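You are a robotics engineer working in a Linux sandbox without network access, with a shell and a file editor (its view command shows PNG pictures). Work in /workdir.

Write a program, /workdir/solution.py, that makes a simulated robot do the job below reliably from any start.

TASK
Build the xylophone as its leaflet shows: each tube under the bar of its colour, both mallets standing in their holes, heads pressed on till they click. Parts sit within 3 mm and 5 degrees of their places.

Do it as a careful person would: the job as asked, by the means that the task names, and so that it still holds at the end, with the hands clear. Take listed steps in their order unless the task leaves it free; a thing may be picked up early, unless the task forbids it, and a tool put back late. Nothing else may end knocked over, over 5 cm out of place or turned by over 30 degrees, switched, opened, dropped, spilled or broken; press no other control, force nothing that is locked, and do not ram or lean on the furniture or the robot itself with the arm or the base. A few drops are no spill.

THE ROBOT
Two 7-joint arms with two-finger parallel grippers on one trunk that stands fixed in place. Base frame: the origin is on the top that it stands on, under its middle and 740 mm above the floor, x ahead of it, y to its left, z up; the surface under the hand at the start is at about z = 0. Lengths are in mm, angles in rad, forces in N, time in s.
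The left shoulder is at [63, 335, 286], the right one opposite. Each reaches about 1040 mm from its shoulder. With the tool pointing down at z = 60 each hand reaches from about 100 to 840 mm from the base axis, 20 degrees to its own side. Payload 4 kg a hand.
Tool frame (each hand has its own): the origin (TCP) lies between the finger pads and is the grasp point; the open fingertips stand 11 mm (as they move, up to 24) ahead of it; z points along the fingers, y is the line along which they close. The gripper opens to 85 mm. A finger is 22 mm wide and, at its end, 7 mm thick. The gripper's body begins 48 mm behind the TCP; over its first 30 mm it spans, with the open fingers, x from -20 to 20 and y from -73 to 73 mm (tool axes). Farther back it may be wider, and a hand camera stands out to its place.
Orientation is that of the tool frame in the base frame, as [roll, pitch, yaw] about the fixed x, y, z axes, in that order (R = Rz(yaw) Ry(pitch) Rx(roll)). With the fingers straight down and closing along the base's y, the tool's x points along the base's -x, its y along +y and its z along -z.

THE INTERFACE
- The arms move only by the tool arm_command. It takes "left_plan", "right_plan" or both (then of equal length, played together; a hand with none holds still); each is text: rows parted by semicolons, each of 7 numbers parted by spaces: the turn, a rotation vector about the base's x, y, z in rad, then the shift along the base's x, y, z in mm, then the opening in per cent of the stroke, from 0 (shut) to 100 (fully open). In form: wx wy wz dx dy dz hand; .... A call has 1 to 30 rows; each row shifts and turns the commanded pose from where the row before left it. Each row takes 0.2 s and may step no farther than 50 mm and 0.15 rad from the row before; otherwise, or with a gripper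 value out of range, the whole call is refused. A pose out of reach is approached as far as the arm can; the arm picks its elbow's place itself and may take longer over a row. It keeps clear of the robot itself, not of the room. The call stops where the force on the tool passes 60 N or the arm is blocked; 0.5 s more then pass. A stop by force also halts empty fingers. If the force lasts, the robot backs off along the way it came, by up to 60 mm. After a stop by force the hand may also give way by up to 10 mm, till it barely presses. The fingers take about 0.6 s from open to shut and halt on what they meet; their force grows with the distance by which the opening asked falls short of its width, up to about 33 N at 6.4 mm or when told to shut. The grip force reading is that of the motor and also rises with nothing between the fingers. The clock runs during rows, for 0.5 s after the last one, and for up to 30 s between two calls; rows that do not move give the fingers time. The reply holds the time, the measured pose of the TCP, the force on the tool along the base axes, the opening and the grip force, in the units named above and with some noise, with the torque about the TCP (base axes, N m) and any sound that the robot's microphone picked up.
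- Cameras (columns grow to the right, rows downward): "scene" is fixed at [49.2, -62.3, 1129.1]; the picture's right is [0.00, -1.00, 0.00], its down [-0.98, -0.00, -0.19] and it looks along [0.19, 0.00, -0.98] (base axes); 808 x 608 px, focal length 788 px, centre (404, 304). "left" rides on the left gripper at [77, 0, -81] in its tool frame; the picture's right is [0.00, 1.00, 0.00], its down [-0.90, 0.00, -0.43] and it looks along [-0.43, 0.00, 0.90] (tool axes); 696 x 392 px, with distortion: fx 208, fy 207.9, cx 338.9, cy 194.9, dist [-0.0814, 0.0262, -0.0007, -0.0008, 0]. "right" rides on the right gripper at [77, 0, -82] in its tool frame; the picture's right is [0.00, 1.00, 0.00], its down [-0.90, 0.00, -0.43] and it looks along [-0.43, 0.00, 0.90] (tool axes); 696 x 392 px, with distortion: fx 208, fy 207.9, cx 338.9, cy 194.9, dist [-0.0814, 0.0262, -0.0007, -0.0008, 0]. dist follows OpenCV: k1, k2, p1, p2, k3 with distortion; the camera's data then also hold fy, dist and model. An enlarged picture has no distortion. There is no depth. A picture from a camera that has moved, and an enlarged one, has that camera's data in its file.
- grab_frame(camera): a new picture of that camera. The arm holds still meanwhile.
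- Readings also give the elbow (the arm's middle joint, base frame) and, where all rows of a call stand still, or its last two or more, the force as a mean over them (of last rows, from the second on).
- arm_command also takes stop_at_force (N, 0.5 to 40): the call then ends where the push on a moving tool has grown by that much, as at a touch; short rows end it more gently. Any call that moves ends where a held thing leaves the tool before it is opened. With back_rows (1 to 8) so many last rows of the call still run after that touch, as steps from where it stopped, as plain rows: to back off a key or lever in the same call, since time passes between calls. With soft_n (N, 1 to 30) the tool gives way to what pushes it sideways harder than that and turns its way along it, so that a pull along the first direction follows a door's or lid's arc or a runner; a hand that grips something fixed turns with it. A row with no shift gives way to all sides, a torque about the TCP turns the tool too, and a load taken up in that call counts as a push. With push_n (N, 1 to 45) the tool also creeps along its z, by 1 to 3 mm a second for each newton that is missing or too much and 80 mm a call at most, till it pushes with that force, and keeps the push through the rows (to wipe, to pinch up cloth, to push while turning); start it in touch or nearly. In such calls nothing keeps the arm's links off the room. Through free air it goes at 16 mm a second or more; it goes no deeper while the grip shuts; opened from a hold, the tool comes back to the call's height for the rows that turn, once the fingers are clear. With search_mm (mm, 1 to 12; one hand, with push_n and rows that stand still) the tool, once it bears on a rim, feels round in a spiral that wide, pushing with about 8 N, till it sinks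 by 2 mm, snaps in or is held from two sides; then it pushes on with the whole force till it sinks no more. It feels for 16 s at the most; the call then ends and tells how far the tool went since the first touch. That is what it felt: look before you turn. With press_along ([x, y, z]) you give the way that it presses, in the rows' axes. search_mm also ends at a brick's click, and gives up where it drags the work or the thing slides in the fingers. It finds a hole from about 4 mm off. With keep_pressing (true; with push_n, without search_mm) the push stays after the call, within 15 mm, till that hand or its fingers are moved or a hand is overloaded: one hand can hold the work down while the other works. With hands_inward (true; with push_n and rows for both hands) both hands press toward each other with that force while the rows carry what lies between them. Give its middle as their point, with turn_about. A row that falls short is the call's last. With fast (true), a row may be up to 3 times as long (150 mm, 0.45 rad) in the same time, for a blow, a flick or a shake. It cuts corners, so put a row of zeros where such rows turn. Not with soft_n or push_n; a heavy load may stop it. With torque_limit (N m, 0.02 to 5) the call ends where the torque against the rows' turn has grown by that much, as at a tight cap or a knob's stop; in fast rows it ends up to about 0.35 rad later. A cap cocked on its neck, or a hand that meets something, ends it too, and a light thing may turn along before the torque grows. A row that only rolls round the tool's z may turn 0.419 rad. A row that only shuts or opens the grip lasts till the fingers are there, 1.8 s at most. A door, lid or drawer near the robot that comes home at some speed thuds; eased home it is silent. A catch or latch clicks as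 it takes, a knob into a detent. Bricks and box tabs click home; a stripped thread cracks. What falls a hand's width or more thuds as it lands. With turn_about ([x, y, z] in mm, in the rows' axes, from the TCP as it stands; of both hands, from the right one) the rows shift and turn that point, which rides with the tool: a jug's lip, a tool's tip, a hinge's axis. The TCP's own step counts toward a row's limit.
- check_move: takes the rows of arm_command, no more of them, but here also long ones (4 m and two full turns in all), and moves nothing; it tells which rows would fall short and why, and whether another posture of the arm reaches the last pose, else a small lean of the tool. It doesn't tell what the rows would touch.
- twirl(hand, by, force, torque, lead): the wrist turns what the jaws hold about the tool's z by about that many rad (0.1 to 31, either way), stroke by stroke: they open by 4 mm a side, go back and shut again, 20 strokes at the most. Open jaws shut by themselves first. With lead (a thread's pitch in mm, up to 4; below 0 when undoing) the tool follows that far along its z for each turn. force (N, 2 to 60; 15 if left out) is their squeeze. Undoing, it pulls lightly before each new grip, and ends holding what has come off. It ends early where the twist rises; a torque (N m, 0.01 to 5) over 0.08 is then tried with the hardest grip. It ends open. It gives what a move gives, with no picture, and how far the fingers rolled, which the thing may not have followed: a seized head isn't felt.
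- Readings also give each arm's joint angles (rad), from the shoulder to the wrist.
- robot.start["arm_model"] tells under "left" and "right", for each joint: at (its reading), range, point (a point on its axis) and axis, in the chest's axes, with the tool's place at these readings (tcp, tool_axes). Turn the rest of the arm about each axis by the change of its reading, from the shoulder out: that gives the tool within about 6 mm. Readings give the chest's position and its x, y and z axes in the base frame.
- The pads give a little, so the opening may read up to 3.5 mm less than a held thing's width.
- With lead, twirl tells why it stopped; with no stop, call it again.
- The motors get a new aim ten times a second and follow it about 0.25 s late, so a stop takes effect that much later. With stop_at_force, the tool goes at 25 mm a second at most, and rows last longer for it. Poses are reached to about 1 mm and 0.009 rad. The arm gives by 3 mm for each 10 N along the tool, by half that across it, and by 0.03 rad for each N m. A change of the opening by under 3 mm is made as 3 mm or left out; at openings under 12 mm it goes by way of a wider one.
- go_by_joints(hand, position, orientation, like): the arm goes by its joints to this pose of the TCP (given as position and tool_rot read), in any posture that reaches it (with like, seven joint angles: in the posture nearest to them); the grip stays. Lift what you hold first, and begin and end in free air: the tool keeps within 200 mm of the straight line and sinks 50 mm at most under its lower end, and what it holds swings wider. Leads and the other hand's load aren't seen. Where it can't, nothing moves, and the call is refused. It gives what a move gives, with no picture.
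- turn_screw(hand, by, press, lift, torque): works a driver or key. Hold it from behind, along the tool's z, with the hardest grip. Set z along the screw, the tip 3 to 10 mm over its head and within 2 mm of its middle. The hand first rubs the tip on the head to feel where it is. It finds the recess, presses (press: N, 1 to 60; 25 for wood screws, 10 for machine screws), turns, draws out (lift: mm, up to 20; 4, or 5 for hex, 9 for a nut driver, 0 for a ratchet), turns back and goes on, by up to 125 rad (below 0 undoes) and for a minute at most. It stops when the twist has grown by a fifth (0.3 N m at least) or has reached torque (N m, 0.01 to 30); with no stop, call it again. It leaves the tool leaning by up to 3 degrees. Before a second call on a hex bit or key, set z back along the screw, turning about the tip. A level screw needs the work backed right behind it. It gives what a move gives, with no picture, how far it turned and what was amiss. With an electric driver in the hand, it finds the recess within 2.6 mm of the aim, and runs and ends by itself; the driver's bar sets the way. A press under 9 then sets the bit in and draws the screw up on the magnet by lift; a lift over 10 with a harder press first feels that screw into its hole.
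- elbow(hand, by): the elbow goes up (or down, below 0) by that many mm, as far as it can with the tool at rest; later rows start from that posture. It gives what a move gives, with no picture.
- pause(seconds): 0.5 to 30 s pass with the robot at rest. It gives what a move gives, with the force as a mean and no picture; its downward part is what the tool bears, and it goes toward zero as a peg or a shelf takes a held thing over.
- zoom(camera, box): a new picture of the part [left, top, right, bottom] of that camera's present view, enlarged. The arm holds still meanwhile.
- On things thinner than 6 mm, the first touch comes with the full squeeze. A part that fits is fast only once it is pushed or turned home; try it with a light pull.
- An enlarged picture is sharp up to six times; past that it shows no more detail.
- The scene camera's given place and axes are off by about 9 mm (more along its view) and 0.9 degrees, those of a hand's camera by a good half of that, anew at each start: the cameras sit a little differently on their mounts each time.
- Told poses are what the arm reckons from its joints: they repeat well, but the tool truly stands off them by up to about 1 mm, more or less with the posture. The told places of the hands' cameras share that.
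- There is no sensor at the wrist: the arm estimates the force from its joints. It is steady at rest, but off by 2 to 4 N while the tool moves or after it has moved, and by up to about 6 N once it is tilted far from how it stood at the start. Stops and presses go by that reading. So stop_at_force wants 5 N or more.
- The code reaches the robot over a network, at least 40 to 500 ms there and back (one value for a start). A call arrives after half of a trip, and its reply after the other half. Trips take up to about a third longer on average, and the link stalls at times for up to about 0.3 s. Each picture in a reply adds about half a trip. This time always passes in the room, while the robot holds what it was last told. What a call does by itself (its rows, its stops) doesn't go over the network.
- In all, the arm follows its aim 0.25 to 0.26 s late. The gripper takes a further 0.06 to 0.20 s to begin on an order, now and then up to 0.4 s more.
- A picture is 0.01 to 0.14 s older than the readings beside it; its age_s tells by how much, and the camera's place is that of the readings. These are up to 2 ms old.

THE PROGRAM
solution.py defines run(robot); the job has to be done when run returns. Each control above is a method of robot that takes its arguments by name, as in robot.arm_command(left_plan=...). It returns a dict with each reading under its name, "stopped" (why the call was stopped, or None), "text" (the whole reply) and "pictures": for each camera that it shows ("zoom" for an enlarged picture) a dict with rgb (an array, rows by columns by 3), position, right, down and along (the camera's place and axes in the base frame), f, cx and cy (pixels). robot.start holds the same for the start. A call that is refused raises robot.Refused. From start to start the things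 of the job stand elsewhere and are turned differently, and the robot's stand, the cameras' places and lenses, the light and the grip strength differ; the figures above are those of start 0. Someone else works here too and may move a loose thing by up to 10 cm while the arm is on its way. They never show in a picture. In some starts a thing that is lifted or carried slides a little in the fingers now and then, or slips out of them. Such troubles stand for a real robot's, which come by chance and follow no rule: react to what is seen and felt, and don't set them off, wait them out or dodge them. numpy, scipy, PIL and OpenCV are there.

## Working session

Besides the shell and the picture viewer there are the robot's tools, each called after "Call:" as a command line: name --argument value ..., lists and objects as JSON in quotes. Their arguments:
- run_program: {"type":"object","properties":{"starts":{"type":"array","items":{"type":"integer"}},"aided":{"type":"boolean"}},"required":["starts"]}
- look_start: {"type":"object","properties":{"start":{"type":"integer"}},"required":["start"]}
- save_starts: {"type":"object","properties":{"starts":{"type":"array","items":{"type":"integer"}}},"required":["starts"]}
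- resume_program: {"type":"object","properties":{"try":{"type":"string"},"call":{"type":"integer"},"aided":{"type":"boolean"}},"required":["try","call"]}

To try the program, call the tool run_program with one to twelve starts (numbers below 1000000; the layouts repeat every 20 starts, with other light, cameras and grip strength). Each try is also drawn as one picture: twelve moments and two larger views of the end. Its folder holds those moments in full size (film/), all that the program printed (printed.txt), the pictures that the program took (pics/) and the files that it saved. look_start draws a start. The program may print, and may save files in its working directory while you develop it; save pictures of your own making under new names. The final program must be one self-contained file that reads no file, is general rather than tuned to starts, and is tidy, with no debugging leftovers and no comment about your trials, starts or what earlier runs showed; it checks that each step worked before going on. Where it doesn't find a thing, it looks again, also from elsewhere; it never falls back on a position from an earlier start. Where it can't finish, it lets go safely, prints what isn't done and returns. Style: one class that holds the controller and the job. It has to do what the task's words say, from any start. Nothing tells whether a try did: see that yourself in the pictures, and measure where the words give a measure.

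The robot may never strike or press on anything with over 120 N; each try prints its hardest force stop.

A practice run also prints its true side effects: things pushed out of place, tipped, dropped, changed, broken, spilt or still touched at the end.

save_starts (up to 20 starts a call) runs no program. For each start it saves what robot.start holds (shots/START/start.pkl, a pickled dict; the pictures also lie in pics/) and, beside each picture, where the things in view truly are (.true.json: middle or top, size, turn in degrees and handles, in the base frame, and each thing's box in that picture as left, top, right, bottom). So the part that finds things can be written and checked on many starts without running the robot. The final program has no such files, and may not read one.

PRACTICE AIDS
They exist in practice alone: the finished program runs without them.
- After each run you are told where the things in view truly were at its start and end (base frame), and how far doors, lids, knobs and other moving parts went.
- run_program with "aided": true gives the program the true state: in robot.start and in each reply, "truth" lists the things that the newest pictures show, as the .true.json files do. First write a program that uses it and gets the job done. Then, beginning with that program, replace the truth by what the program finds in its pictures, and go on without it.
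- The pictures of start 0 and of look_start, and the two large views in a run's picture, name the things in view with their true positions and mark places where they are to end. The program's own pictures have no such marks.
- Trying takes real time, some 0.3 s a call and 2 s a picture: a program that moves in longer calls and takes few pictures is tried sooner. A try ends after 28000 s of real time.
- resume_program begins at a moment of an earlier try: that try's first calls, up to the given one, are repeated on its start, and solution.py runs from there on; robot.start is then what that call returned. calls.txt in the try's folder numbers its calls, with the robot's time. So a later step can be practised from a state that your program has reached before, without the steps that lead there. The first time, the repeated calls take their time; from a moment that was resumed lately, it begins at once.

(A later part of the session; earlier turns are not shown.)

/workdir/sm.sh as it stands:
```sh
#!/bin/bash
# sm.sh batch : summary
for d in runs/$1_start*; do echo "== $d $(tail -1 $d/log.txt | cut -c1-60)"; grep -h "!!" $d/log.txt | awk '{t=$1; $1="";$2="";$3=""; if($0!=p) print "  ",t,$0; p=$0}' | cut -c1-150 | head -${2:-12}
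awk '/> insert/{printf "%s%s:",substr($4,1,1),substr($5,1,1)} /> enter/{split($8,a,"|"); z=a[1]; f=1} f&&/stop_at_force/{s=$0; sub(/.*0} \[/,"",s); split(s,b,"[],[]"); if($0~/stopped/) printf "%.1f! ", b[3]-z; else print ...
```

Call:
run_program --starts '[240,241,242,243,244,245,246,247,248,249]' --aided true

```text
start 240: the program ran to its end; ended at 763 s after 468 calls; force stops 0; side effects: none; picture: runs/022_start240/film.png
truly, at the start (base frame, mm): red resonator tube middle [317.0, -357.0, 37.0], turned -146.0 degrees; red-dot bar middle [351.0, 202.0, 6.0], turned -90.0 degrees; orange resonator tube middle [182.0, -164.0, 33.0], turned 13.0 degrees; orange-dot bar middle [404.0, 72.0, 6.0], turned -80.0 degrees; yellow resonator tube middle [278.0, -203.0, 29.0], turned 1.0 degrees; yellow-dot bar middle [501.0, 320.0, 6.0], turned -74.0 degrees; green resonator tube middle [205.0, -76.0, 24.0], turned -167.0 degrees; green-dot bar middle [342.0, 150.0, 6.0], turned -95.0 degrees; blue resonator tube middle [480.0, -178.0, 21.0], turned 116.0 degrees; blue-dot bar middle [398.0, 249.0, 6.0], turned -89.0 degrees; mallet stick middle [371.0, -416.0, 19.0], turned -93.0 degrees; mallet stick middle [368.0, -464.0, 19.0], turned -94.0 degrees; mallet head middle [413.0, -296.0, 12.0], turned -75.0 degrees; mallet head middle [488.0, -480.0, 12.0], turned -35.0 degrees; xylophone frame middle [378.0, -110.0, 57.0], turned -90.0 degrees; xylophone leaflet middle [615.0, -120.0, 133.0], turned -91.0 degrees
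truly, at the end (base frame, mm): red resonator tube middle [378.0, -5.0, 51.0], turned 155.0 degrees; red-dot bar middle [379.0, -5.0, 100.0], turned -90.0 degrees; orange resonator tube middle [379.0, -47.0, 55.0], turned -46.0 degrees; orange-dot bar middle [379.0, -47.0, 100.0], turned -90.0 degrees; yellow resonator tube middle [378.0, -89.0, 59.0], turned -45.0 degrees; yellow-dot bar middle [378.0, -89.0, 100.0], turned -90.0 degrees; green resonator tube middle [378.0, -131.0, 64.0], turned -153.0 degrees; green-dot bar middle [379.0, -131.0, 100.0], turned -91.0 degrees; blue resonator tube middle [378.0, -173.0, 67.0], turned 87.0 degrees; blue-dot bar middle [379.0, -173.0, 100.0], turned -90.0 degrees; mallet stick middle [410.0, -225.0, 116.0], turned 104.0 degrees; mallet stick middle [347.0, -225.0, 116.0], turned 152.0 degrees; mallet head middle [410.0, -225.0, 199.0], turned 1.0 degrees; mallet head middle [347.0, -225.0, 200.0], turned -6.0 degrees; brown pizza-style box right front ear middle [127.0, -701.0, 2.0], turned to -0.0 degrees (shut 90.0, open 0.0); brown pizza-style box inner wall middle [245.0, -641.0, 2.0], turned to -0.0 degrees (shut 90.0, open 0.0)
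truly, parts that move: brown pizza-style box right front ear turns from 90 (shut) to 0 (open) degrees: -0 at the start, -0 to -0 on the way, -0 at the end; brown pizza-style box inner wall turns from 90 (shut) to 0 (open) degrees: -0 at the start, -0 to -0 on the way, -0 at the end; brown pizza-style box left front ear turns from 90 (shut) to 0 (open) degrees: -0 at the start, -0 to -0 on the way, -0 at the end
Setback: the green bar slipped out.
The xylophone is built.

start 241: the program ran to its end; ended at 967 s after 584 calls; force stops 0; side effects: none; picture: runs/022_start241/film.png
truly, at the start (base frame, mm): red resonator tube middle [463.0, -208.0, 37.0], turned -100.0 degrees; red-dot bar middle [214.0, 34.0, 6.0], turned 0.0 degrees; orange resonator tube middle [207.0, -371.0, 33.0], turned -45.0 degrees; orange-dot bar middle [392.0, 172.0, 6.0], turned -87.0 degrees; yellow resonator tube middle [495.0, -140.0, 29.0], turned -11.0 degrees; yellow-dot bar middle [403.0, 396.0, 6.0], turned -68.0 degrees; green resonator tube middle [364.0, -233.0, 24.0], turned -124.0 degrees; green-dot bar middle [384.0, 228.0, 6.0], turned -90.0 degrees; blue resonator tube middle [188.0, -255.0, 21.0], turned -62.0 degrees; blue-dot bar middle [425.0, 297.0, 6.0], turned -70.0 degrees; mallet stick middle [429.0, -338.0, 19.0], turned -121.0 degrees; mallet stick middle [404.0, -380.0, 19.0], turned -121.0 degrees; mallet head middle [486.0, -78.0, 12.0], turned -133.0 degrees; mallet head middle [301.0, -184.0, 12.0], turned -170.0 degrees; xylophone frame middle [378.0, -10.0, 57.0], turned -90.0 degrees; xylophone leaflet middle [627.0, 4.0, 133.0], turned -89.0 degrees
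truly, at the end (base frame, mm): red resonator tube middle [377.0, 95.0, 51.0], turned -106.0 degrees; red-dot bar middle [377.0, 96.0, 100.0], turned -90.0 degrees; orange resonator tube middle [378.0, 53.0, 55.0], turned 180.0 degrees; orange-dot bar middle [379.0, 53.0, 100.0], turned -90.0 degrees; yellow resonator tube middle [378.0, 11.0, 59.0], turned -25.0 degrees; yellow-dot bar middle [378.0, 11.0, 100.0], turned 90.0 degrees; green resonator tube middle [378.0, -30.0, 64.0], turned -126.0 degrees; green-dot bar middle [379.0, -31.0, 100.0], turned 89.0 degrees; blue resonator tube middle [379.0, -73.0, 67.0], turned -75.0 degrees; blue-dot bar middle [379.0, -73.0, 100.0], turned 90.0 degrees; mallet stick middle [410.0, -125.0, 116.0], turned 175.0 degrees; mallet stick middle [346.0, -125.0, 116.0], turned 175.0 degrees; mallet head middle [346.0, -125.0, 199.0], turned 107.0 degrees; mallet head middle [410.0, -125.0, 199.0], turned -65.0 degrees; brown pizza-style box right front ear middle [127.0, -601.0, 2.0], turned to -0.0 degrees (shut 90.0, open 0.0); brown pizza-style box right side middle [127.0, -703.0, 2.0], turned to 0.0 degrees (shut 90.0, open 0.0)
truly, parts that move: brown pizza-style box right front ear turns from 90 (shut) to 0 (open) degrees: -0 at the start, -0 to -0 on the way, -0 at the end; brown pizza-style box right side turns from 90 (shut) to 0 (open) degrees: 0 at the start, 0 to 0 on the way, 0 at the end; brown pizza-style box left front ear turns from 90 (shut) to 0 (open) degrees: -0 at the start, -0 to -0 on the way, -0 at the end; brown pizza-style box front wall turns from 90 (shut) to 0 (open) degrees: -0 at the start, -0 to -0 on the way, -0 at the end; brown pizza-style box wall top turns from 90 (shut) to 0 (open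) degrees: -0 at the start, -0 to -0 on the way, -0 at the end; brown pizza-style box inner wall turns from 90 (shut) to 0 (open) degrees: -0 at the start, -0 to -0 on the way, -0 at the end
Setback: the blue bar slipped out.
Setback: the left hand was stopped.
Setback: the left hand was stopped.
Setback: it found no way there; nothing moved.
Setback: it found no way there; nothing moved.
Setback: it found no way there; nothing moved.
Setback: the orange bar slipped out.
Setback: it found no way there; nothing moved.
Setback: it found no way there; nothing moved.
Setback: it found no way there; nothing moved.
The xylophone is built.

start 242: the program ran to its end; ended at 809 s after 490 calls; force stops 0; side effects: none; picture: runs/022_start242/film.png
truly, at the start (base frame, mm): red resonator tube middle [211.0, -265.0, 37.0], turned -58.0 degrees; red-dot bar middle [337.0, 284.0, 6.0], turned -81.0 degrees; orange resonator tube middle [240.0, -34.0, 33.0], turned 11.0 degrees; orange-dot bar middle [151.0, 26.0, 6.0], turned 156.0 degrees; yellow resonator tube middle [318.0, -236.0, 29.0], turned 141.0 degrees; yellow-dot bar middle [439.0, 428.0, 6.0], turned -99.0 degrees; green resonator tube middle [422.0, -221.0, 24.0], turned 175.0 degrees; green-dot bar middle [381.0, 205.0, 6.0], turned 96.0 degrees; blue resonator tube middle [477.0, 109.0, 21.0], turned -98.0 degrees; blue-dot bar middle [540.0, 280.0, 6.0], turned 100.0 degrees; mallet stick middle [346.0, -334.0, 19.0], turned -58.0 degrees; mallet stick middle [371.0, -376.0, 19.0], turned -59.0 degrees; mallet head middle [213.0, -112.0, 12.0], turned -29.0 degrees; mallet head middle [277.0, 101.0, 12.0], turned 4.0 degrees; xylophone frame middle [378.0, -10.0, 57.0], turned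 -90.0 degrees; xylophone leaflet middle [631.0, -18.0, 133.0], turned -90.0 degrees
truly, at the end (base frame, mm): red resonator tube middle [378.0, 95.0, 51.0], turned -178.0 degrees; red-dot bar middle [378.0, 95.0, 100.0], turned 90.0 degrees; orange resonator tube middle [378.0, 53.0, 55.0], turned 133.0 degrees; orange-dot bar middle [378.0, 54.0, 100.0], turned -90.0 degrees; yellow resonator tube middle [379.0, 11.0, 59.0], turned 138.0 degrees; yellow-dot bar middle [378.0, 11.0, 100.0], turned -89.0 degrees; green resonator tube middle [377.0, -31.0, 64.0], turned 173.0 degrees; green-dot bar middle [379.0, -30.0, 100.0], turned 90.0 degrees; blue resonator tube middle [379.0, -73.0, 67.0], turned -129.0 degrees; blue-dot bar middle [378.0, -73.0, 100.0], turned 90.0 degrees; mallet stick middle [347.0, -125.0, 116.0], turned 179.0 degrees; mallet stick middle [410.0, -126.0, 116.0], turned 64.0 degrees; mallet head middle [347.0, -125.0, 199.0], turned -135.0 degrees; mallet head middle [410.0, -126.0, 199.0], turned -116.0 degrees; brown pizza-style box right front ear middle [127.0, -601.0, 2.0], turned to -0.0 degrees (shut 90.0, open 0.0); brown pizza-style box right side middle [127.0, -703.0, 2.0], turned to 0.0 degrees (shut 90.0, open 0.0)
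truly, parts that move: brown pizza-style box right front ear turns from 90 (shut) to 0 (open) degrees: -0 at the start, -0 to -0 on the way, -0 at the end; brown pizza-style box right side turns from 90 (shut) to 0 (open) degrees: 0 at the start, 0 to 0 on the way, 0 at the end; brown pizza-style box left front ear turns from 90 (shut) to 0 (open) degrees: -0 at the start, -0 to -0 on the way, -0 at the end; brown pizza-style box front wall turns from 90 (shut) to 0 (open) degrees: -0 at the start, -0 to -0 on the way, -0 at the end; brown pizza-style box wall top turns from 90 (shut) to 0 (open) degrees: -0 at the start, -0 to -0 on the way, -0 at the end; brown pizza-style box inner wall turns from 90 (shut) to 0 (open) degrees: -0 at the start, -0 to -0 on the way, -0 at the end
Setback: the red bar slipped out.
Setback: the red bar slipped out.
The xylophone is built.

start 243: the program ran to its end; ended at 848 s after 528 calls; force stops 0; side effects: none; picture: runs/022_start243/film.png
truly, at the start (base frame, mm): red resonator tube middle [149.0, -619.0, 37.0], turned -52.0 degrees; red-dot bar middle [305.0, -104.0, 6.0], turned -94.0 degrees; orange resonator tube middle [219.0, -480.0, 33.0], turned -8.0 degrees; orange-dot bar middle [262.0, -227.0, 6.0], turned -99.0 degrees; yellow resonator tube middle [297.0, -644.0, 29.0], turned -96.0 degrees; yellow-dot bar middle [370.0, 31.0, 6.0], turned 86.0 degrees; green resonator tube middle [198.0, -298.0, 24.0], turned -127.0 degrees; green-dot bar middle [348.0, -167.0, 6.0], turned -91.0 degrees; blue resonator tube middle [247.0, -645.0, 21.0], turned 77.0 degrees; blue-dot bar middle [362.0, -39.0, 6.0], turned -84.0 degrees; mallet stick middle [463.0, -754.0, 19.0], turned -106.0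 degrees; mallet stick middle [449.0, -801.0, 19.0], turned -106.0 degrees; mallet head middle [350.0, -742.0, 12.0], turned 97.0 degrees; mallet head middle [213.0, -593.0, 12.0], turned -57.0 degrees; xylophone frame middle [328.0, -410.0, 57.0], turned -90.0 degrees; xylophone leaflet middle [550.0, -387.0, 133.0], turned -90.0 degrees
truly, at the end (base frame, mm): red resonator tube middle [329.0, -305.0, 51.0], turned -38.0 degrees; red-dot bar middle [328.0, -304.0, 100.0], turned -90.0 degrees; orange resonator tube middle [328.0, -347.0, 55.0], turned -35.0 degrees; orange-dot bar middle [328.0, -346.0, 100.0], turned -90.0 degrees; yellow resonator tube middle [329.0, -389.0, 59.0], turned -105.0 degrees; yellow-dot bar middle [329.0, -390.0, 100.0], turned 90.0 degrees; green resonator tube middle [328.0, -430.0, 64.0], turned -103.0 degrees; green-dot bar middle [328.0, -430.0, 100.0], turned -90.0 degrees; blue resonator tube middle [328.0, -473.0, 67.0], turned 74.0 degrees; blue-dot bar middle [328.0, -473.0, 100.0], turned -90.0 degrees; mallet stick middle [296.0, -526.0, 116.0], turned 18.0 degrees; mallet stick middle [361.0, -525.0, 116.0], turned -27.0 degrees; mallet head middle [296.0, -526.0, 199.0], turned 112.0 degrees; mallet head middle [361.0, -525.0, 199.0], turned 123.0 degrees
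truly, parts that move: brown pizza-style box inner wall turns from 90 (shut) to 0 (open) degrees: -0 at the start, -0 to -0 on the way, -0 at the end; brown pizza-style box left front ear turns from 90 (shut) to 0 (open) degrees: -0 at the start, -0 to -0 on the way, -0 at the end; brown pizza-style box wall top turns from 90 (shut) to 0 (open) degrees: -0 at the start, -0 to -0 on the way, -0 at the end
Setback: the blue bar slipped out.
Setback: the blue bar is not in sight.
Setback: the first stick does not sit.
The xylophone is built.

start 244: the program ran to its end; ended at 632 s after 397 calls; force stops 0; side effects: none; picture: runs/022_start244/film.png
truly, at the start (base frame, mm): red resonator tube middle [432.0, -223.0, 37.0], turned 6.0 degrees; red-dot bar middle [357.0, 345.0, 6.0], turned -93.0 degrees; orange resonator tube middle [358.0, -235.0, 33.0], turned 99.0 degrees; orange-dot bar middle [82.0, 120.0, 6.0], turned 112.0 degrees; yellow resonator tube middle [223.0, 101.0, 29.0], turned 71.0 degrees; yellow-dot bar middle [478.0, 469.0, 6.0], turned -84.0 degrees; green resonator tube middle [368.0, -154.0, 24.0], turned -15.0 degrees; green-dot bar middle [255.0, 239.0, 6.0], turned 116.0 degrees; blue resonator tube middle [129.0, 20.0, 21.0], turned -148.0 degrees; blue-dot bar middle [267.0, 432.0, 6.0], turned -64.0 degrees; mallet stick middle [411.0, -297.0, 19.0], turned -96.0 degrees; mallet stick middle [406.0, -345.0, 19.0], turned -96.0 degrees; mallet head middle [186.0, -115.0, 12.0], turned -112.0 degrees; mallet head middle [236.0, -147.0, 12.0], turned -107.0 degrees; xylophone leaflet middle [570.0, 52.0, 133.0], turned -89.0 degrees; xylophone frame middle [328.0, 40.0, 57.0], turned -90.0 degrees
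truly, at the end (base frame, mm): red resonator tube middle [328.0, 145.0, 51.0], turned 8.0 degrees; red-dot bar middle [329.0, 146.0, 100.0], turned -90.0 degrees; orange resonator tube middle [329.0, 102.0, 55.0], turned 100.0 degrees; orange-dot bar middle [328.0, 103.0, 100.0], turned 90.0 degrees; yellow resonator tube middle [329.0, 61.0, 59.0], turned 14.0 degrees; yellow-dot bar middle [328.0, 61.0, 100.0], turned -90.0 degrees; green resonator tube middle [328.0, 19.0, 64.0], turned -15.0 degrees; green-dot bar middle [328.0, 19.0, 100.0], turned 90.0 degrees; blue-dot bar middle [329.0, -23.0, 100.0], turned -90.0 degrees; mallet stick middle [296.0, -76.0, 116.0], turned 45.0 degrees; mallet stick middle [360.0, -75.0, 116.0], turned 35.0 degrees; mallet head middle [360.0, -75.0, 199.0], turned -157.0 degrees; mallet head middle [296.0, -76.0, 199.0], turned -77.0 degrees; yellow plug middle [173.0, 674.0, 6.0], turned 148.0 degrees; yellow plug middle [213.0, 674.0, 6.0], turned 17.0 degrees; brown pizza-style box middle [195.0, -653.0, 2.0], turned -180.0 degrees
truly, parts that move: brown pizza-style box right side turns from 90 (shut) to 0 (open) degrees: 0 at the start, 0 to 0 on the way, 0 at the end; brown pizza-style box left side turns from 90 (shut) to 0 (open) degrees: 0 at the start, 0 to 0 on the way, 0 at the end; brown pizza-style box left front ear turns from 90 (shut) to 0 (open) degrees: -0 at the start, -0 to -0 on the way, -0 at the end; brown pizza-style box front wall turns from 90 (shut) to 0 (open) degrees: -0 at the start, -0 to -0 on the way, -0 at the end
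Setback: the green bar slipped out.
The xylophone is built.

start 245: the program ran to its end; ended at 681 s after 423 calls; force stops 0; side effects: none; picture: runs/022_start245/film.png
truly, at the start (base frame, mm): red resonator tube middle [370.0, -429.0, 37.0], turned 104.0 degrees; red-dot bar middle [365.0, 277.0, 6.0], turned -96.0 degrees; orange resonator tube middle [488.0, -29.0, 33.0], turned 65.0 degrees; orange-dot bar middle [221.0, -55.0, 6.0], turned -163.0 degrees; yellow resonator tube middle [552.0, -192.0, 29.0], turned 12.0 degrees; yellow-dot bar middle [429.0, 406.0, 6.0], turned -83.0 degrees; green resonator tube middle [139.0, -172.0, 24.0], turned -146.0 degrees; green-dot bar middle [310.0, 204.0, 6.0], turned -100.0 degrees; blue resonator tube middle [418.0, -230.0, 21.0], turned -104.0 degrees; blue-dot bar middle [417.0, 338.0, 6.0], turned -96.0 degrees; mallet stick middle [408.0, -326.0, 19.0], turned -90.0 degrees; mallet stick middle [408.0, -374.0, 19.0], turned -90.0 degrees; mallet head middle [356.0, -218.0, 12.0], turned 37.0 degrees; mallet head middle [254.0, -195.0, 12.0], turned -9.0 degrees; xylophone leaflet middle [625.0, 60.0, 133.0], turned -90.0 degrees; xylophone frame middle [378.0, -10.0, 57.0], turned -90.0 degrees
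truly, at the end (base frame, mm): red resonator tube middle [378.0, 96.0, 51.0], turned 179.0 degrees; red-dot bar middle [379.0, 95.0, 100.0], turned -90.0 degrees; orange resonator tube middle [378.0, 53.0, 55.0], turned 96.0 degrees; orange-dot bar middle [378.0, 53.0, 100.0], turned -90.0 degrees; yellow resonator tube middle [378.0, 11.0, 59.0], turned 14.0 degrees; yellow-dot bar middle [378.0, 12.0, 100.0], turned -90.0 degrees; green resonator tube middle [378.0, -30.0, 64.0], turned -115.0 degrees; green-dot bar middle [379.0, -30.0, 100.0], turned -91.0 degrees; blue resonator tube middle [378.0, -73.0, 67.0], turned -76.0 degrees; blue-dot bar middle [378.0, -72.0, 100.0], turned -90.0 degrees; mallet stick middle [410.0, -125.0, 116.0], turned -165.0 degrees; mallet stick middle [346.0, -125.0, 116.0], turned 154.0 degrees; mallet head middle [346.0, -125.0, 199.0], turned 36.0 degrees; mallet head middle [410.0, -124.0, 199.0], turned 20.0 degrees; yellow plug middle [223.0, 624.0, 6.0], turned 148.0 degrees; brown pizza-style box right front ear middle [127.0, -601.0, 2.0], turned to -0.0 degrees (shut 90.0, open 0.0)
truly, parts that move: brown pizza-style box right front ear turns from 90 (shut) to 0 (open) degrees: -0 at the start, -0 to -0 on the way, -0 at the end; brown pizza-style box right side turns from 90 (shut) to 0 (open) degrees: 0 at the start, 0 to 0 on the way, 0 at the end; brown pizza-style box left front ear turns from 90 (shut) to 0 (open) degrees: -0 at the start, -0 to -0 on the way, -0 at the end; brown pizza-style box front wall turns from 90 (shut) to 0 (open) degrees: -0 at the start, -0 to -0 on the way, -0 at the end; brown pizza-style box wall top turns from 90 (shut) to 0 (open) degrees: -0 at the start, -0 to -0 on the way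, -0 at the end; brown pizza-style box inner wall turns from 90 (shut) to 0 (open) degrees: -0 at the start, -0 to -0 on the way, -0 at the end
Setback: the orange bar slipped out.
The xylophone is built.

start 246: the program ran to its end; ended at 791 s after 422 calls; force stops 0; side effects: none; picture: runs/022_start246/film.png
truly, at the start (base frame, mm): red resonator tube middle [372.0, -349.0, 37.0], turned 121.0 degrees; red-dot bar middle [410.0, 192.0, 6.0], turned -92.0 degrees; orange resonator tube middle [407.0, -296.0, 33.0], turned 99.0 degrees; orange-dot bar middle [411.0, 83.0, 6.0], turned -89.0 degrees; yellow resonator tube middle [272.0, -74.0, 29.0], turned 39.0 degrees; yellow-dot bar middle [406.0, 304.0, 6.0], turned -87.0 degrees; green resonator tube middle [207.0, -166.0, 24.0], turned 46.0 degrees; green-dot bar middle [367.0, 137.0, 6.0], turned -86.0 degrees; blue resonator tube middle [487.0, 6.0, 21.0], turned -142.0 degrees; blue-dot bar middle [379.0, 249.0, 6.0], turned -85.0 degrees; mallet stick middle [433.0, -431.0, 19.0], turned -83.0 degrees; mallet stick middle [439.0, -479.0, 19.0], turned -83.0 degrees; mallet head middle [538.0, -366.0, 12.0], turned 46.0 degrees; mallet head middle [324.0, -508.0, 12.0], turned -94.0 degrees; stick rest middle [436.0, -455.0, 10.0], turned -83.0 degrees; xylophone leaflet middle [632.0, -110.0, 133.0], turned -90.0 degrees
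truly, at the end (base frame, mm): red resonator tube middle [378.0, -5.0, 51.0], turned -178.0 degrees; red-dot bar middle [379.0, -6.0, 100.0], turned -90.0 degrees; orange resonator tube middle [378.0, -47.0, 55.0], turned 113.0 degrees; orange-dot bar middle [379.0, -48.0, 100.0], turned -90.0 degrees; yellow resonator tube middle [378.0, -89.0, 59.0], turned -8.0 degrees; yellow-dot bar middle [378.0, -90.0, 100.0], turned -90.0 degrees; green resonator tube middle [378.0, -131.0, 64.0], turned 62.0 degrees; green-dot bar middle [379.0, -131.0, 100.0], turned -90.0 degrees; blue resonator tube middle [378.0, -173.0, 67.0], turned -159.0 degrees; blue-dot bar middle [378.0, -173.0, 100.0], turned -90.0 degrees; mallet stick middle [346.0, -224.0, 116.0], turned 178.0 degrees; mallet stick middle [410.0, -225.0, 116.0], turned 138.0 degrees; mallet head middle [410.0, -225.0, 199.0], turned 165.0 degrees; mallet head middle [346.0, -224.0, 199.0], turned 42.0 degrees; brown pizza-style box right front ear middle [127.0, -701.0, 2.0], turned to -0.0 degrees (shut 90.0, open 0.0); brown pizza-style box inner wall middle [245.0, -641.0, 2.0], turned to -0.0 degrees (shut 90.0, open 0.0)
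truly, parts that move: brown pizza-style box right front ear turns from 90 (shut) to 0 (open) degrees: -0 at the start, -0 to -0 on the way, -0 at the end; brown pizza-style box inner wall turns from 90 (shut) to 0 (open) degrees: -0 at the start, -0 to -0 on the way, -0 at the end; brown pizza-style box left front ear turns from 90 (shut) to 0 (open) degrees: -0 at the start, -0 to -0 on the way, -0 at the end
Setback: the red bar is not where it was.
The xylophone is built.

start 247: the program ran to its end; ended at 889 s after 502 calls; force stops 0; side effects: none; picture: runs/022_start247/film.png
truly, at the start (base frame, mm): red resonator tube middle [376.0, -258.0, 37.0], turned -170.0 degrees; red-dot bar middle [438.0, 239.0, 6.0], turned -90.0 degrees; orange resonator tube middle [193.0, -420.0, 33.0], turned -157.0 degrees; orange-dot bar middle [151.0, -65.0, 6.0], turned 127.0 degrees; yellow resonator tube middle [142.0, -205.0, 29.0], turned 12.0 degrees; yellow-dot bar middle [450.0, 364.0, 6.0], turned -92.0 degrees; green resonator tube middle [300.0, -272.0, 24.0], turned 161.0 degrees; green-dot bar middle [258.0, 127.0, 6.0], turned -73.0 degrees; blue resonator tube middle [576.0, -337.0, 21.0], turned 102.0 degrees; blue-dot bar middle [237.0, 261.0, 6.0], turned -90.0 degrees; mallet stick middle [339.0, -373.0, 19.0], turned -76.0 degrees; mallet stick middle [350.0, -420.0, 19.0], turned -77.0 degrees; mallet head middle [212.0, -192.0, 12.0], turned 59.0 degrees; mallet head middle [221.0, -291.0, 12.0], turned -43.0 degrees; stick rest middle [344.0, -396.0, 10.0], turned -76.0 degrees; xylophone leaflet middle [535.0, -77.0, 133.0], turned -84.0 degrees
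truly, at the end (base frame, mm): red resonator tube middle [328.0, 45.0, 51.0], turned -127.0 degrees; red-dot bar middle [329.0, 45.0, 100.0], turned 90.0 degrees; orange resonator tube middle [328.0, 4.0, 55.0], turned -45.0 degrees; orange-dot bar middle [328.0, 3.0, 100.0], turned -90.0 degrees; yellow resonator tube middle [329.0, -39.0, 59.0], turned 1.0 degrees; yellow-dot bar middle [328.0, -40.0, 100.0], turned -90.0 degrees; green resonator tube middle [329.0, -81.0, 64.0], turned 99.0 degrees; green-dot bar middle [329.0, -82.0, 100.0], turned -90.0 degrees; blue resonator tube middle [329.0, -123.0, 67.0], turned -170.0 degrees; blue-dot bar middle [329.0, -122.0, 100.0], turned -90.0 degrees; mallet stick middle [361.0, -174.0, 116.0], turned 166.0 degrees; mallet stick middle [296.0, -175.0, 116.0], turned 154.0 degrees; mallet head middle [296.0, -174.0, 199.0], turned 60.0 degrees; mallet head middle [361.0, -174.0, 199.0], turned -29.0 degrees; brown pizza-style box front wall middle [195.0, -650.0, 2.0], turned to -0.0 degrees (shut 90.0, open 0.0); yellow plug middle [173.0, 574.0, 6.0], turned 148.0 degrees
truly, parts that move: brown pizza-style box front wall turns from 90 (shut) to 0 (open) degrees: -0 at the start, -0 to -0 on the way, -0 at the end; brown pizza-style box left front ear turns from 90 (shut) to 0 (open) degrees: -0 at the start, -0 to -0 on the way, -0 at the end; brown pizza-style box inner wall turns from 90 (shut) to 0 (open) degrees: -0 at the start, -0 to -0 on the way, -0 at the end; brown pizza-style box wall top turns from 90 (shut) to 0 (open) degrees: -0 at the start, -0 to -0 on the way, -0 at the end
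Setback: the green bar is not where it was.
Setback: the red bar slipped out.
The xylophone is built.

start 248: the program ran to its end; ended at 689 s after 443 calls; force stops 0; side effects: none; picture: runs/022_start248/film.png
truly, at the start (base frame, mm): red resonator tube middle [200.0, -675.0, 37.0], turned -89.0 degrees; red-dot bar middle [384.0, -7.0, 6.0], turned -88.0 degrees; orange resonator tube middle [392.0, -512.0, 33.0], turned 80.0 degrees; orange-dot bar middle [219.0, -128.0, 6.0], turned 98.0 degrees; yellow resonator tube middle [267.0, -499.0, 29.0], turned -160.0 degrees; yellow-dot bar middle [357.0, 128.0, 6.0], turned -87.0 degrees; green resonator tube middle [173.0, -266.0, 24.0], turned -142.0 degrees; green-dot bar middle [353.0, -60.0, 6.0], turned -87.0 degrees; blue resonator tube middle [318.0, -715.0, 21.0], turned 59.0 degrees; blue-dot bar middle [349.0, 61.0, 6.0], turned -89.0 degrees; mallet stick middle [357.0, -602.0, 19.0], turned -79.0 degrees; mallet stick middle [366.0, -650.0, 19.0], turned -80.0 degrees; mallet head middle [448.0, -708.0, 12.0], turned -100.0 degrees; mallet head middle [230.0, -599.0, 12.0], turned 44.0 degrees; xylophone leaflet middle [582.0, -310.0, 133.0], turned -90.0 degrees; xylophone frame middle [328.0, -310.0, 57.0], turned -90.0 degrees
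truly, at the end (base frame, mm): red resonator tube middle [329.0, -205.0, 51.0], turned 46.0 degrees; red-dot bar middle [329.0, -205.0, 100.0], turned -90.0 degrees; orange resonator tube middle [328.0, -247.0, 55.0], turned 167.0 degrees; orange-dot bar middle [328.0, -247.0, 100.0], turned 90.0 degrees; yellow resonator tube middle [328.0, -290.0, 59.0], turned -173.0 degrees; yellow-dot bar middle [329.0, -289.0, 100.0], turned -90.0 degrees; green resonator tube middle [329.0, -331.0, 64.0], turned -166.0 degrees; green-dot bar middle [329.0, -331.0, 100.0], turned -90.0 degrees; blue resonator tube middle [328.0, -373.0, 67.0], turned 106.0 degrees; blue-dot bar middle [328.0, -373.0, 100.0], turned -90.0 degrees; mallet stick middle [361.0, -426.0, 116.0], turned 56.0 degrees; mallet stick middle [296.0, -426.0, 116.0], turned -3.0 degrees; mallet head middle [361.0, -426.0, 199.0], turned 171.0 degrees; mallet head middle [296.0, -426.0, 200.0], turned 88.0 degrees; brown pizza-style box inner wall middle [195.0, -841.0, 2.0], turned to -0.0 degrees (shut 90.0, open 0.0); stick rest middle [361.0, -627.0, 10.0], turned -80.0 degrees
truly, parts that move: brown pizza-style box inner wall turns from 90 (shut) to 0 (open) degrees: -0 at the start, -0 to -0 on the way, -0 at the end; brown pizza-style box left front ear turns from 90 (shut) to 0 (open) degrees: -0 at the start, -0 to -0 on the way, -0 at the end
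Setback: the blue bar slipped out.
Setback: the blue bar is not where it was.
The xylophone is built.

start 249: the program ran to its end; ended at 723 s after 443 calls; force stops 0; side effects: none; picture: runs/022_start249/film.png
truly, at the start (base frame, mm): red resonator tube middle [603.0, -375.0, 37.0], turned -6.0 degrees; red-dot bar middle [298.0, 192.0, 6.0], turned -84.0 degrees; orange resonator tube middle [164.0, -371.0, 33.0], turned 152.0 degrees; orange-dot bar middle [159.0, -22.0, 6.0], turned 1.0 degrees; yellow resonator tube middle [421.0, -333.0, 29.0], turned -3.0 degrees; yellow-dot bar middle [486.0, 319.0, 6.0], turned -93.0 degrees; green resonator tube middle [241.0, -73.0, 24.0], turned 29.0 degrees; green-dot bar middle [375.0, 85.0, 6.0], turned -110.0 degrees; blue resonator tube middle [267.0, -313.0, 21.0], turned -92.0 degrees; blue-dot bar middle [394.0, 265.0, 6.0], turned -86.0 degrees; mallet stick middle [428.0, -429.0, 19.0], turned -76.0 degrees; mallet stick middle [440.0, -477.0, 19.0], turned -76.0 degrees; mallet head middle [168.0, -245.0, 12.0], turned 31.0 degrees; mallet head middle [331.0, -333.0, 12.0], turned 117.0 degrees; xylophone frame middle [378.0, -110.0, 57.0], turned -90.0 degrees; xylophone leaflet middle [615.0, -112.0, 133.0], turned -91.0 degrees
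truly, at the end (base frame, mm): red resonator tube middle [378.0, -5.0, 51.0], turned 130.0 degrees; red-dot bar middle [379.0, -5.0, 100.0], turned -90.0 degrees; orange resonator tube middle [378.0, -47.0, 55.0], turned -87.0 degrees; orange-dot bar middle [378.0, -47.0, 100.0], turned 90.0 degrees; yellow resonator tube middle [378.0, -89.0, 59.0], turned 55.0 degrees; yellow-dot bar middle [378.0, -89.0, 100.0], turned -90.0 degrees; green resonator tube middle [378.0, -131.0, 64.0], turned 28.0 degrees; green-dot bar middle [377.0, -131.0, 100.0], turned -90.0 degrees; blue resonator tube middle [378.0, -173.0, 67.0], turned -1.0 degrees; blue-dot bar middle [378.0, -173.0, 100.0], turned 90.0 degrees; mallet stick middle [410.0, -225.0, 116.0], turned 160.0 degrees; mallet stick middle [347.0, -225.0, 116.0], turned 154.0 degrees; mallet head middle [410.0, -224.0, 199.0], turned -15.0 degrees; mallet head middle [347.0, -225.0, 199.0], turned 102.0 degrees; brown pizza-style box right front ear middle [127.0, -701.0, 2.0], turned to -0.0 degrees (shut 90.0, open 0.0); brown pizza-style box inner wall middle [245.0, -641.0, 2.0], turned to -0.0 degrees (shut 90.0, open 0.0)
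truly, parts that move: brown pizza-style box right front ear turns from 90 (shut) to 0 (open) degrees: -0 at the start, -0 to -0 on the way, -0 at the end; brown pizza-style box inner wall turns from 90 (shut) to 0 (open) degrees: -0 at the start, -0 to -0 on the way, -0 at the end; brown pizza-style box left front ear turns from 90 (shut) to 0 (open) degrees: -0 at the start, -0 to -0 on the way, -0 at the end
Setback: the yellow bar slipped out.
The xylophone is built.
```

```bash
cd /workdir && ./sm.sh 022 4 | grep -v slipped; grep "TRUE blue res" runs/022_start244/log.txt | tail -1; grep -c "INJECT weak" runs/022*/log.txt | cut -c10- | xargs; grep -A22 "INJECT weak" runs/022_start240/log.txt | sed 's/  */ /g' | cut -c1-130 | grep -v "q .*[0-9] $"; grep -A40 "> press_from_above" runs/022_start240/log.txt | sed 's/  */ /g; s/ q [-0-9. ]*/ /' | cut -c1-170 | head -24
```

```text
== runs/022_start240  762.8  end 1031.4181776046753 130.976558969 123
bt:. gt:. yt:. ot:. rt:. bb:. gb:yb:. ob:. rb:. gb:. fs:. ss:. fh:. snap17 sh:. snap17 
== runs/022_start241  967.2  end 1362.2458910942078 277.72295469 144
   337.9    RuntimeError('the left hand was stopped')
   344.7    Refused('it found no way there; nothing moved')
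bt:. gt:. yt:. ot:. rt:. bb:gb:yb:ob:. gb:yb:rb:. gb:. yb:. bb:. fs:. ss:. fh:. snap17 sh:. snap17 
== runs/022_start242  808.7  end 1151.4567620754242 165.444402019 128
bt:. gt:. yt:. ot:. rt:. bb:. gb:. yb:. ob:. rb:rb:. fs:. ss:. sh:. snap17 fh:. snap17 
== runs/022_start243  847.6  end 1111.5259943008423 143.708618751 144
   495.5    RuntimeError('the blue bar is not in sight')
   697.0    RuntimeError('the first stick does not sit')
bt:. gt:. yt:. ot:. rt:. bb:bb:. gb:. yb:. ob:. rb:. fs:. ss:. fh:. snap17 sh:. snap17 
== runs/022_start244  631.9  end 860.1635715961456 86.510018439 106
bt:. gt:. yt:. ot:. rt:. bb:. gb:yb:. ob:. rb:. fs:. ss:. fh:. snap17 sh:. snap17 
== runs/022_start245  680.5  end 904.6244831085205 94.922804974 112
bt:. gt:. yt:. ot:. rt:. bb:. gb:. yb:. ob:rb:. ob:. fs:. ss:. fh:. snap17 sh:. snap22 
== runs/022_start246  790.5  end 993.2034022808075 91.953477692 112
   491.0    RuntimeError('the red bar is not where it was')
bt:. gt:. yt:. ot:. rt:. bb:. gb:. yb:. ob:. rb:. fs:. ss:. fh:. snap17 sh:. snap17 
== runs/022_start247  888.5  end 1109.5880262851715 139.159716559 130
   343.2    RuntimeError('the green bar is not where it was')
bt:. gt:. yt:. ot:. rt:. bb:. yb:. ob:. rb:gb:. rb:. fs:. ss:. fh:. snap17 sh:. snap17 
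== runs/022_start248  688.4  end 977.9824984073639 99.388505852 118
   455.1    RuntimeError('the blue bar is not where it was')
bt:. gt:. yt:. ot:. rt:. bb:gb:. yb:. ob:. rb:. bb:. fs:. ss:. fh:. snap17 sh:. snap17 
== runs/022_start249  722.4  end 1011.1735243797302 112.806681568 118
bt:. gt:. yt:. ot:. rt:. bb:. gb:. yb:ob:. rb:. yb:. fs:. ss:. fh:. snap22 sh:. snap17 
 317.7      TRUE blue resonator tube [328.0, -23.0, 67.0] -105.0 0
start240/log.txt:1 start241/log.txt:1 start242/log.txt:1 start243/log.txt:1 start244/log.txt:0 start245/log.txt:1 start246/log.txt:1 start247/log.txt:1 start248/log.txt:1 start249/log.txt:0
 675.7 INJECT weak
 675.7 > press <411.0 -225.1 220.5|14 0>
 676.8 #406 arm r 5 {'stop_at_force': 8} [411.4, -224.8, 225.4] F [0.9, 0.6, -0.3] gap 24.8 q -0.1 0.3 -0.5 1.9 0.1 1.0 -0.2 stopp
 678.6 < press True
 678.6 > finish_mallet first head <411.0 -225.1 220.5|14 0>
 678.6 #407 arm r 3 {'stop_at_force': 8.0} [411.2, -224.8, 225.2] F [1.4, -0.5, 0.6] gap 24.8 q -0.1 0.3 -0.5 1.9 0.1 1.1 -0.2 sto
 682.0 > let_go 37.00
 685.9 > press_from_above first head <411.0 -225.1 225.7|14 0>
 688.8 > press <411.1 -224.9 232.7|14 0>
 691.9 #418 arm r 8 {'stop_at_force': 12} [412.0, -224.8, 239.1] F [1.2, 0.8, 2.2] gap 0.0 q -0.1 0.3 -0.5 1.8 0.1 1.1 -0.2 stoppe
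 694.1 #419 arm r 5 {'stop_at_force': 17} [410.8, -224.3, 234.5] F [1.5, -0.5, 10.2] gap 0.0 q -0.1 0.3 -0.5 1.8 0.1 1.1 -0.2 hear
 694.1 keys {'stopped': None, 'clock': 695.8, 'heard': 'snap', 'pictures': {}}
 685.9 > press_from_above first head <411.0 -225.1 225.7|14 0>
 685.9 #413 arm r 1 [410.1, -224.8, 321.4] F [0.2, -1.0, -0.7] gap 0.0 
 687.1 #414 arm r 5 [411.5, -225.7, 246.4] F [1.5, 0.2, 0.3] gap 0.0 
 688.8 > press <411.1 -224.9 232.7|14 0>
 688.8 #415 arm r 2 [411.6, -225.7, 246.7] F [1.5, 0.3, 0.5] gap 0.0 
 689.8 #416 arm r 2 [410.5, -224.5, 246.7] F [0.8, -0.3, 0.1] gap 0.0 
 690.8 #417 arm r 2 [410.5, -224.6, 246.6] F [0.5, -0.4, 0.2] gap 0.0 
 691.9 #418 arm r 8 {'stop_at_force': 12} [412.0, -224.8, 239.1] F [1.2, 0.8, 2.2] gap 0.0 stopped in row 8 (right hand): 
 694.1 #419 arm r 5 {'stop_at_force': 17} [410.8, -224.3, 234.5] F [1.5, -0.5, 10.2] gap 0.0 heard: snap
 694.1 keys {'stopped': None, 'clock': 695.8, 'heard': 'snap', 'pictures': {}}
 695.8 < press True
 695.8 > let_go 37.00
 695.8 #420 arm r 1 [410.6, -224.5, 234.7] F [0.5, -1.4, 0.4] gap 36.8 
 697.6 #421 arm r 4 [410.0, -224.7, 257.7] F [2.1, 1.0, -1.4] gap 36.8 
 699.0 #422 arm r 4 [409.2, -225.0, 326.1] F [1.6, 0.1, -1.3] gap 36.8 
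 700.5 TRUE mallet stick [410.0, -225.0, 116.0] 104.0 0
 700.5 TRUE mallet head [410.0, -224.0, 199.0] 1.0 1
 700.5 fit follow_frame frame view113 at [ 379. -109.7 -0. ] d [-0. 0. -0.] [ 0.1 0.3 -0. ] agree 0.80 0.13
 700.5 > sits first head [view113]
 700.5 fit sits head view113 at [ 411.4 -224.1 188.9] d [-0.006 0.003 0. ] [0.3 0.8 1.4] agree 0.84 1.00
 700.5 < sits True
 700.5 > choose [second head]
 700.5 > plan second head
 700.5 < plan {hand=right take={tool=<488.3 -480.1 33.1|-14 0> width=25.00 gap=45.00 room=0.00 cost=0.00} leave={tool=<347.1 -224.9 220.6|15 0> goal=<347.1 -224.9 187.5|0
```

```bash
cd /workdir && grep -B14 -A12 -m1 "hand was stopped" runs/022_start241/log.txt | grep -v "sits" | sed 's/  */ /g' | cut -c1-330
```

```text
 299.4 #183 arm l 13 [381.7, 35.0, 240.8] F [0.1, -0.1, 1.3] gap 84.8 q 0.6 0.5 -0.9 2.2 1.5 1.4 0.6 
 324.5 > find_parts [view50]
 324.5 < find_parts []
 324.5 fit confirm bar view50 at [394.5 35.1 106.7] d [-0.001 0.004 0.006] [-0.3 0.6 0.3] agree 0.89 0.61
 324.5 #185 arm l 6 [380.1, 35.1, 150.2] F [1.8, 1.2, 3.0] gap 48.0 q 0.8 0.8 -0.8 2.3 1.6 1.5 0.3 
 327.3 fit confirm bar view51 at [395.2 34. 107.3] d [-0.005 0.004 -0.001] [ 0.7 -1.2 0.6] agree 0.85 0.89
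 327.3 #187 arm l 7 {'stop_at_force': 8.0} [381.7, 33.7, 121.9] F [1.2, 0.5, 3.3] gap 48.0 q 0.8 0.9 -0.8 2.3 1.7 1.5 0.3 
 329.4 fit confirm bar view52 at [395.8 33.9 107.1] d [-0.001 -0.001 0.002] [ 0.6 -0.1 -0.2] agree 0.89 0.77
 329.4 #189 arm l 1 [381.7, 33.6, 121.9] F [2.2, 0.5, 3.7] gap 28.2 q 0.8 0.9 -0.8 2.3 1.7 1.5 0.3 
 330.7 #190 arm l 4 [382.0, 34.0, 162.5] F [0.9, 0.4, 0.7] gap 28.2 q 0.7 0.8 -0.8 2.3 1.6 1.5 0.4 
 332.1 < take {hand=left take={tool=<379.9 34.6 120.4|-179 54> width=28.00 gap=48.00 room=0.00 cost=0.45} leave={tool=<248.3 -300.2 52.3|-90 80> goal=<248.3 -320.3 51.6|0 57> drop=0 cost=1.78} cost=3.33}
 332.1 > set_aside blue bar [<248.3 -320.3 51.6|0 57>]
 332.1 > travel <248.3 -299.8 96.2|-90 80>
 332.1 #192 arm l 26 [254.5, -302.4, 136.7] F [2.4, -2.7, 20.5] gap 28.2 q 0.2 2.0 -1.6 2.0 3.1 0.7 -1.0 the left forearm leant on something, up to 59 N | hardest press of base, trunk or arm so far: 49 N | stops so far: 1 | stopped in row 26 (left hand): the arm was blocked (forearm on something outside); the commanded pose is n
 337.9 !! travel RuntimeError('the left hand was stopped')
 337.9 !! set_aside RuntimeError('the left hand was stopped')
 337.9 > set_aside blue bar [<326.9 281.1 51.6|0 57>,<317.1 281.1 59.8|0 57>,<306.1 281.1 66.2|0 57>,<348.3 277.0 9.9|0 57>,<348.3 281.1 14.0|0 57>,<348.3 281.1 12.0|0 0>,<369.6 281.1 51.6|0 57>,<379.4 281.1 59.8|0 57>,<390.4 281.1 66.2|0 57>,<348.3 285.2 9.9|0 57>,<348.3 281.1 14.0|0 57>,<348.3 281.1 12.0|180 0>,<426.9 281.1 51
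 337.9 > travel <248.3 -239.8 96.2|-90 80>
 337.9 #194 arm l 9 [248.6, -241.7, 98.2] F [-0.8, -1.4, -2.6] gap 28.2 q 0.1 2.1 -1.5 2.2 3.1 0.7 -0.9 the left upper arm leant on something, up to 60 N | hardest press of base, trunk or arm so far: 58 N | stops so far: 2 | stopped in row 9 (left hand): the arm was blocked (upper arm on something outside); the commanded pose is
 342.5 !! travel RuntimeError('the left hand was stopped')
 342.5 !! set_aside RuntimeError('the left hand was stopped')
 342.5 > set_aside blue bar [<326.9 281.1 51.6|0 57>,<317.1 281.1 59.8|0 57>,<306.1 281.1 66.2|0 57>,<348.3 277.0 9.9|0 57>,<348.3 281.1 14.0|0 57>,<348.3 281.1 12.0|0 0>,<369.6 281.1 51.6|0 57>,<379.4 281.1 59.8|0 57>,<390.4 281.1 66.2|0 57>,<348.3 285.2 9.9|0 57>,<348.3 281.1 14.0|0 57>,<348.3 281.1 12.0|180 0>,<426.9 281.1 51
 342.5 > travel <248.3 280.2 96.2|-90 80>
 342.5 check left hand would fall short: row 5, 6, 7, 8, 9, 10, 11, 12 (row 5: joint 4 at its end (1 is at the shoulder); short by 7.0 mm and 0.07 rad; another posture of the arm reaches the last pose)
 342.5 #196 arm l 5 [247.6, -241.6, 257.4] F [1.8, -1.6, -0.8] gap 28.2 q 0.2 1.7 -1.8 2.2 2.7 0.9 -1.1 the left upper arm leant on something, up to 20 N | hardest press of base, trunk or arm so far: 58 N | stops so far: 2
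 344.7 > go_by_joints <248.3 280.2 257.2|-90 80>
 344.7 !! go_by_joints Refused('it found no way there; nothing moved')
```

```bash
cd /workdir && grep -l "leant\|hardest press" runs/*/log.txt | xargs; for f in $(grep -l "leant" runs/*/log.txt); do grep -m1 -B3 "leant" $f | grep "travel\|leant" | sed 's/  */ /g' | cut -c1-220; done; grep -h "#" runs/02[02]*/log.txt runs/01[5-9]*/log.txt | grep -o " q .*" | sed 's/ q [-0-9. ]*//' | sed 's/[0-9.]\+/N/g' | cut -c1-110 | sort | uniq -c | sort -rn | head -20
```

```text
runs/012_start127/log.txt runs/022_start241/log.txt
 506.9 #307 arm r 8 {'stop_at_force': 8.0} [361.7, -367.2, 33.2] F [1.0, 0.3, 1.1] gap 27.1 q 0.3 1.0 0.5 1.6 -0.2 1.3 -2.7 the right wrist leant on something, up to 6 N
 332.1 > travel <248.3 -299.8 96.2|-90 80>
 332.1 #192 arm l 26 [254.5, -302.4, 136.7] F [2.4, -2.7, 20.5] gap 28.2 q 0.2 2.0 -1.6 2.0 3.1 0.7 -1.0 the left forearm leant on something, up to 59 N | hardest press of base, trunk or arm so far: 49 N | stops so far: 
  20388 
    303 stops so far: N, the hardest at N N
    263 stopped in row N (right hand): 
    225 hardest press of base, trunk or arm so far: N N | stops so far: N
    151 stopped in row N (left hand): 
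     54 heard: snap | stopped in row N (right hand): 
     38 heard: snap
     23 heard: thud
     13 stops so far: N, the hardest at N N | stopped in row N (left hand): 
      6 hardest press of base, trunk or arm so far: N N | stops so far: N | stopped in row N (left hand): 
      5 stopped in row N (left hand): the held thing left the tool; the commanded pose is now the measured one
      4 stops so far: N, the hardest at N N | stopped in row N (right hand): the force on the tool passed its limit at
      3 stopped in row N (right hand): the held thing left the tool; the commanded pose is now the measured one
      3 heard: thud | stops so far: N, the hardest at N N
      3 heard: thud | stopped in row N (right hand): the held thing left the tool; the commanded pose is now the measu
      3 heard: thud | stopped in row N (left hand): the held thing left the tool; the commanded pose is now the measur
      3 heard: snap | stopped in row N (left hand): 
      3 hardest press of base, trunk or arm so far: N N | stops so far: N | stopped in row N (right hand): 
      2 the left upper arm leant on something, up to N N | hardest press of base, trunk or arm so far: N N | stops so 
      2 heard: thud, thud | stops so far: N, the hardest at N N
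```

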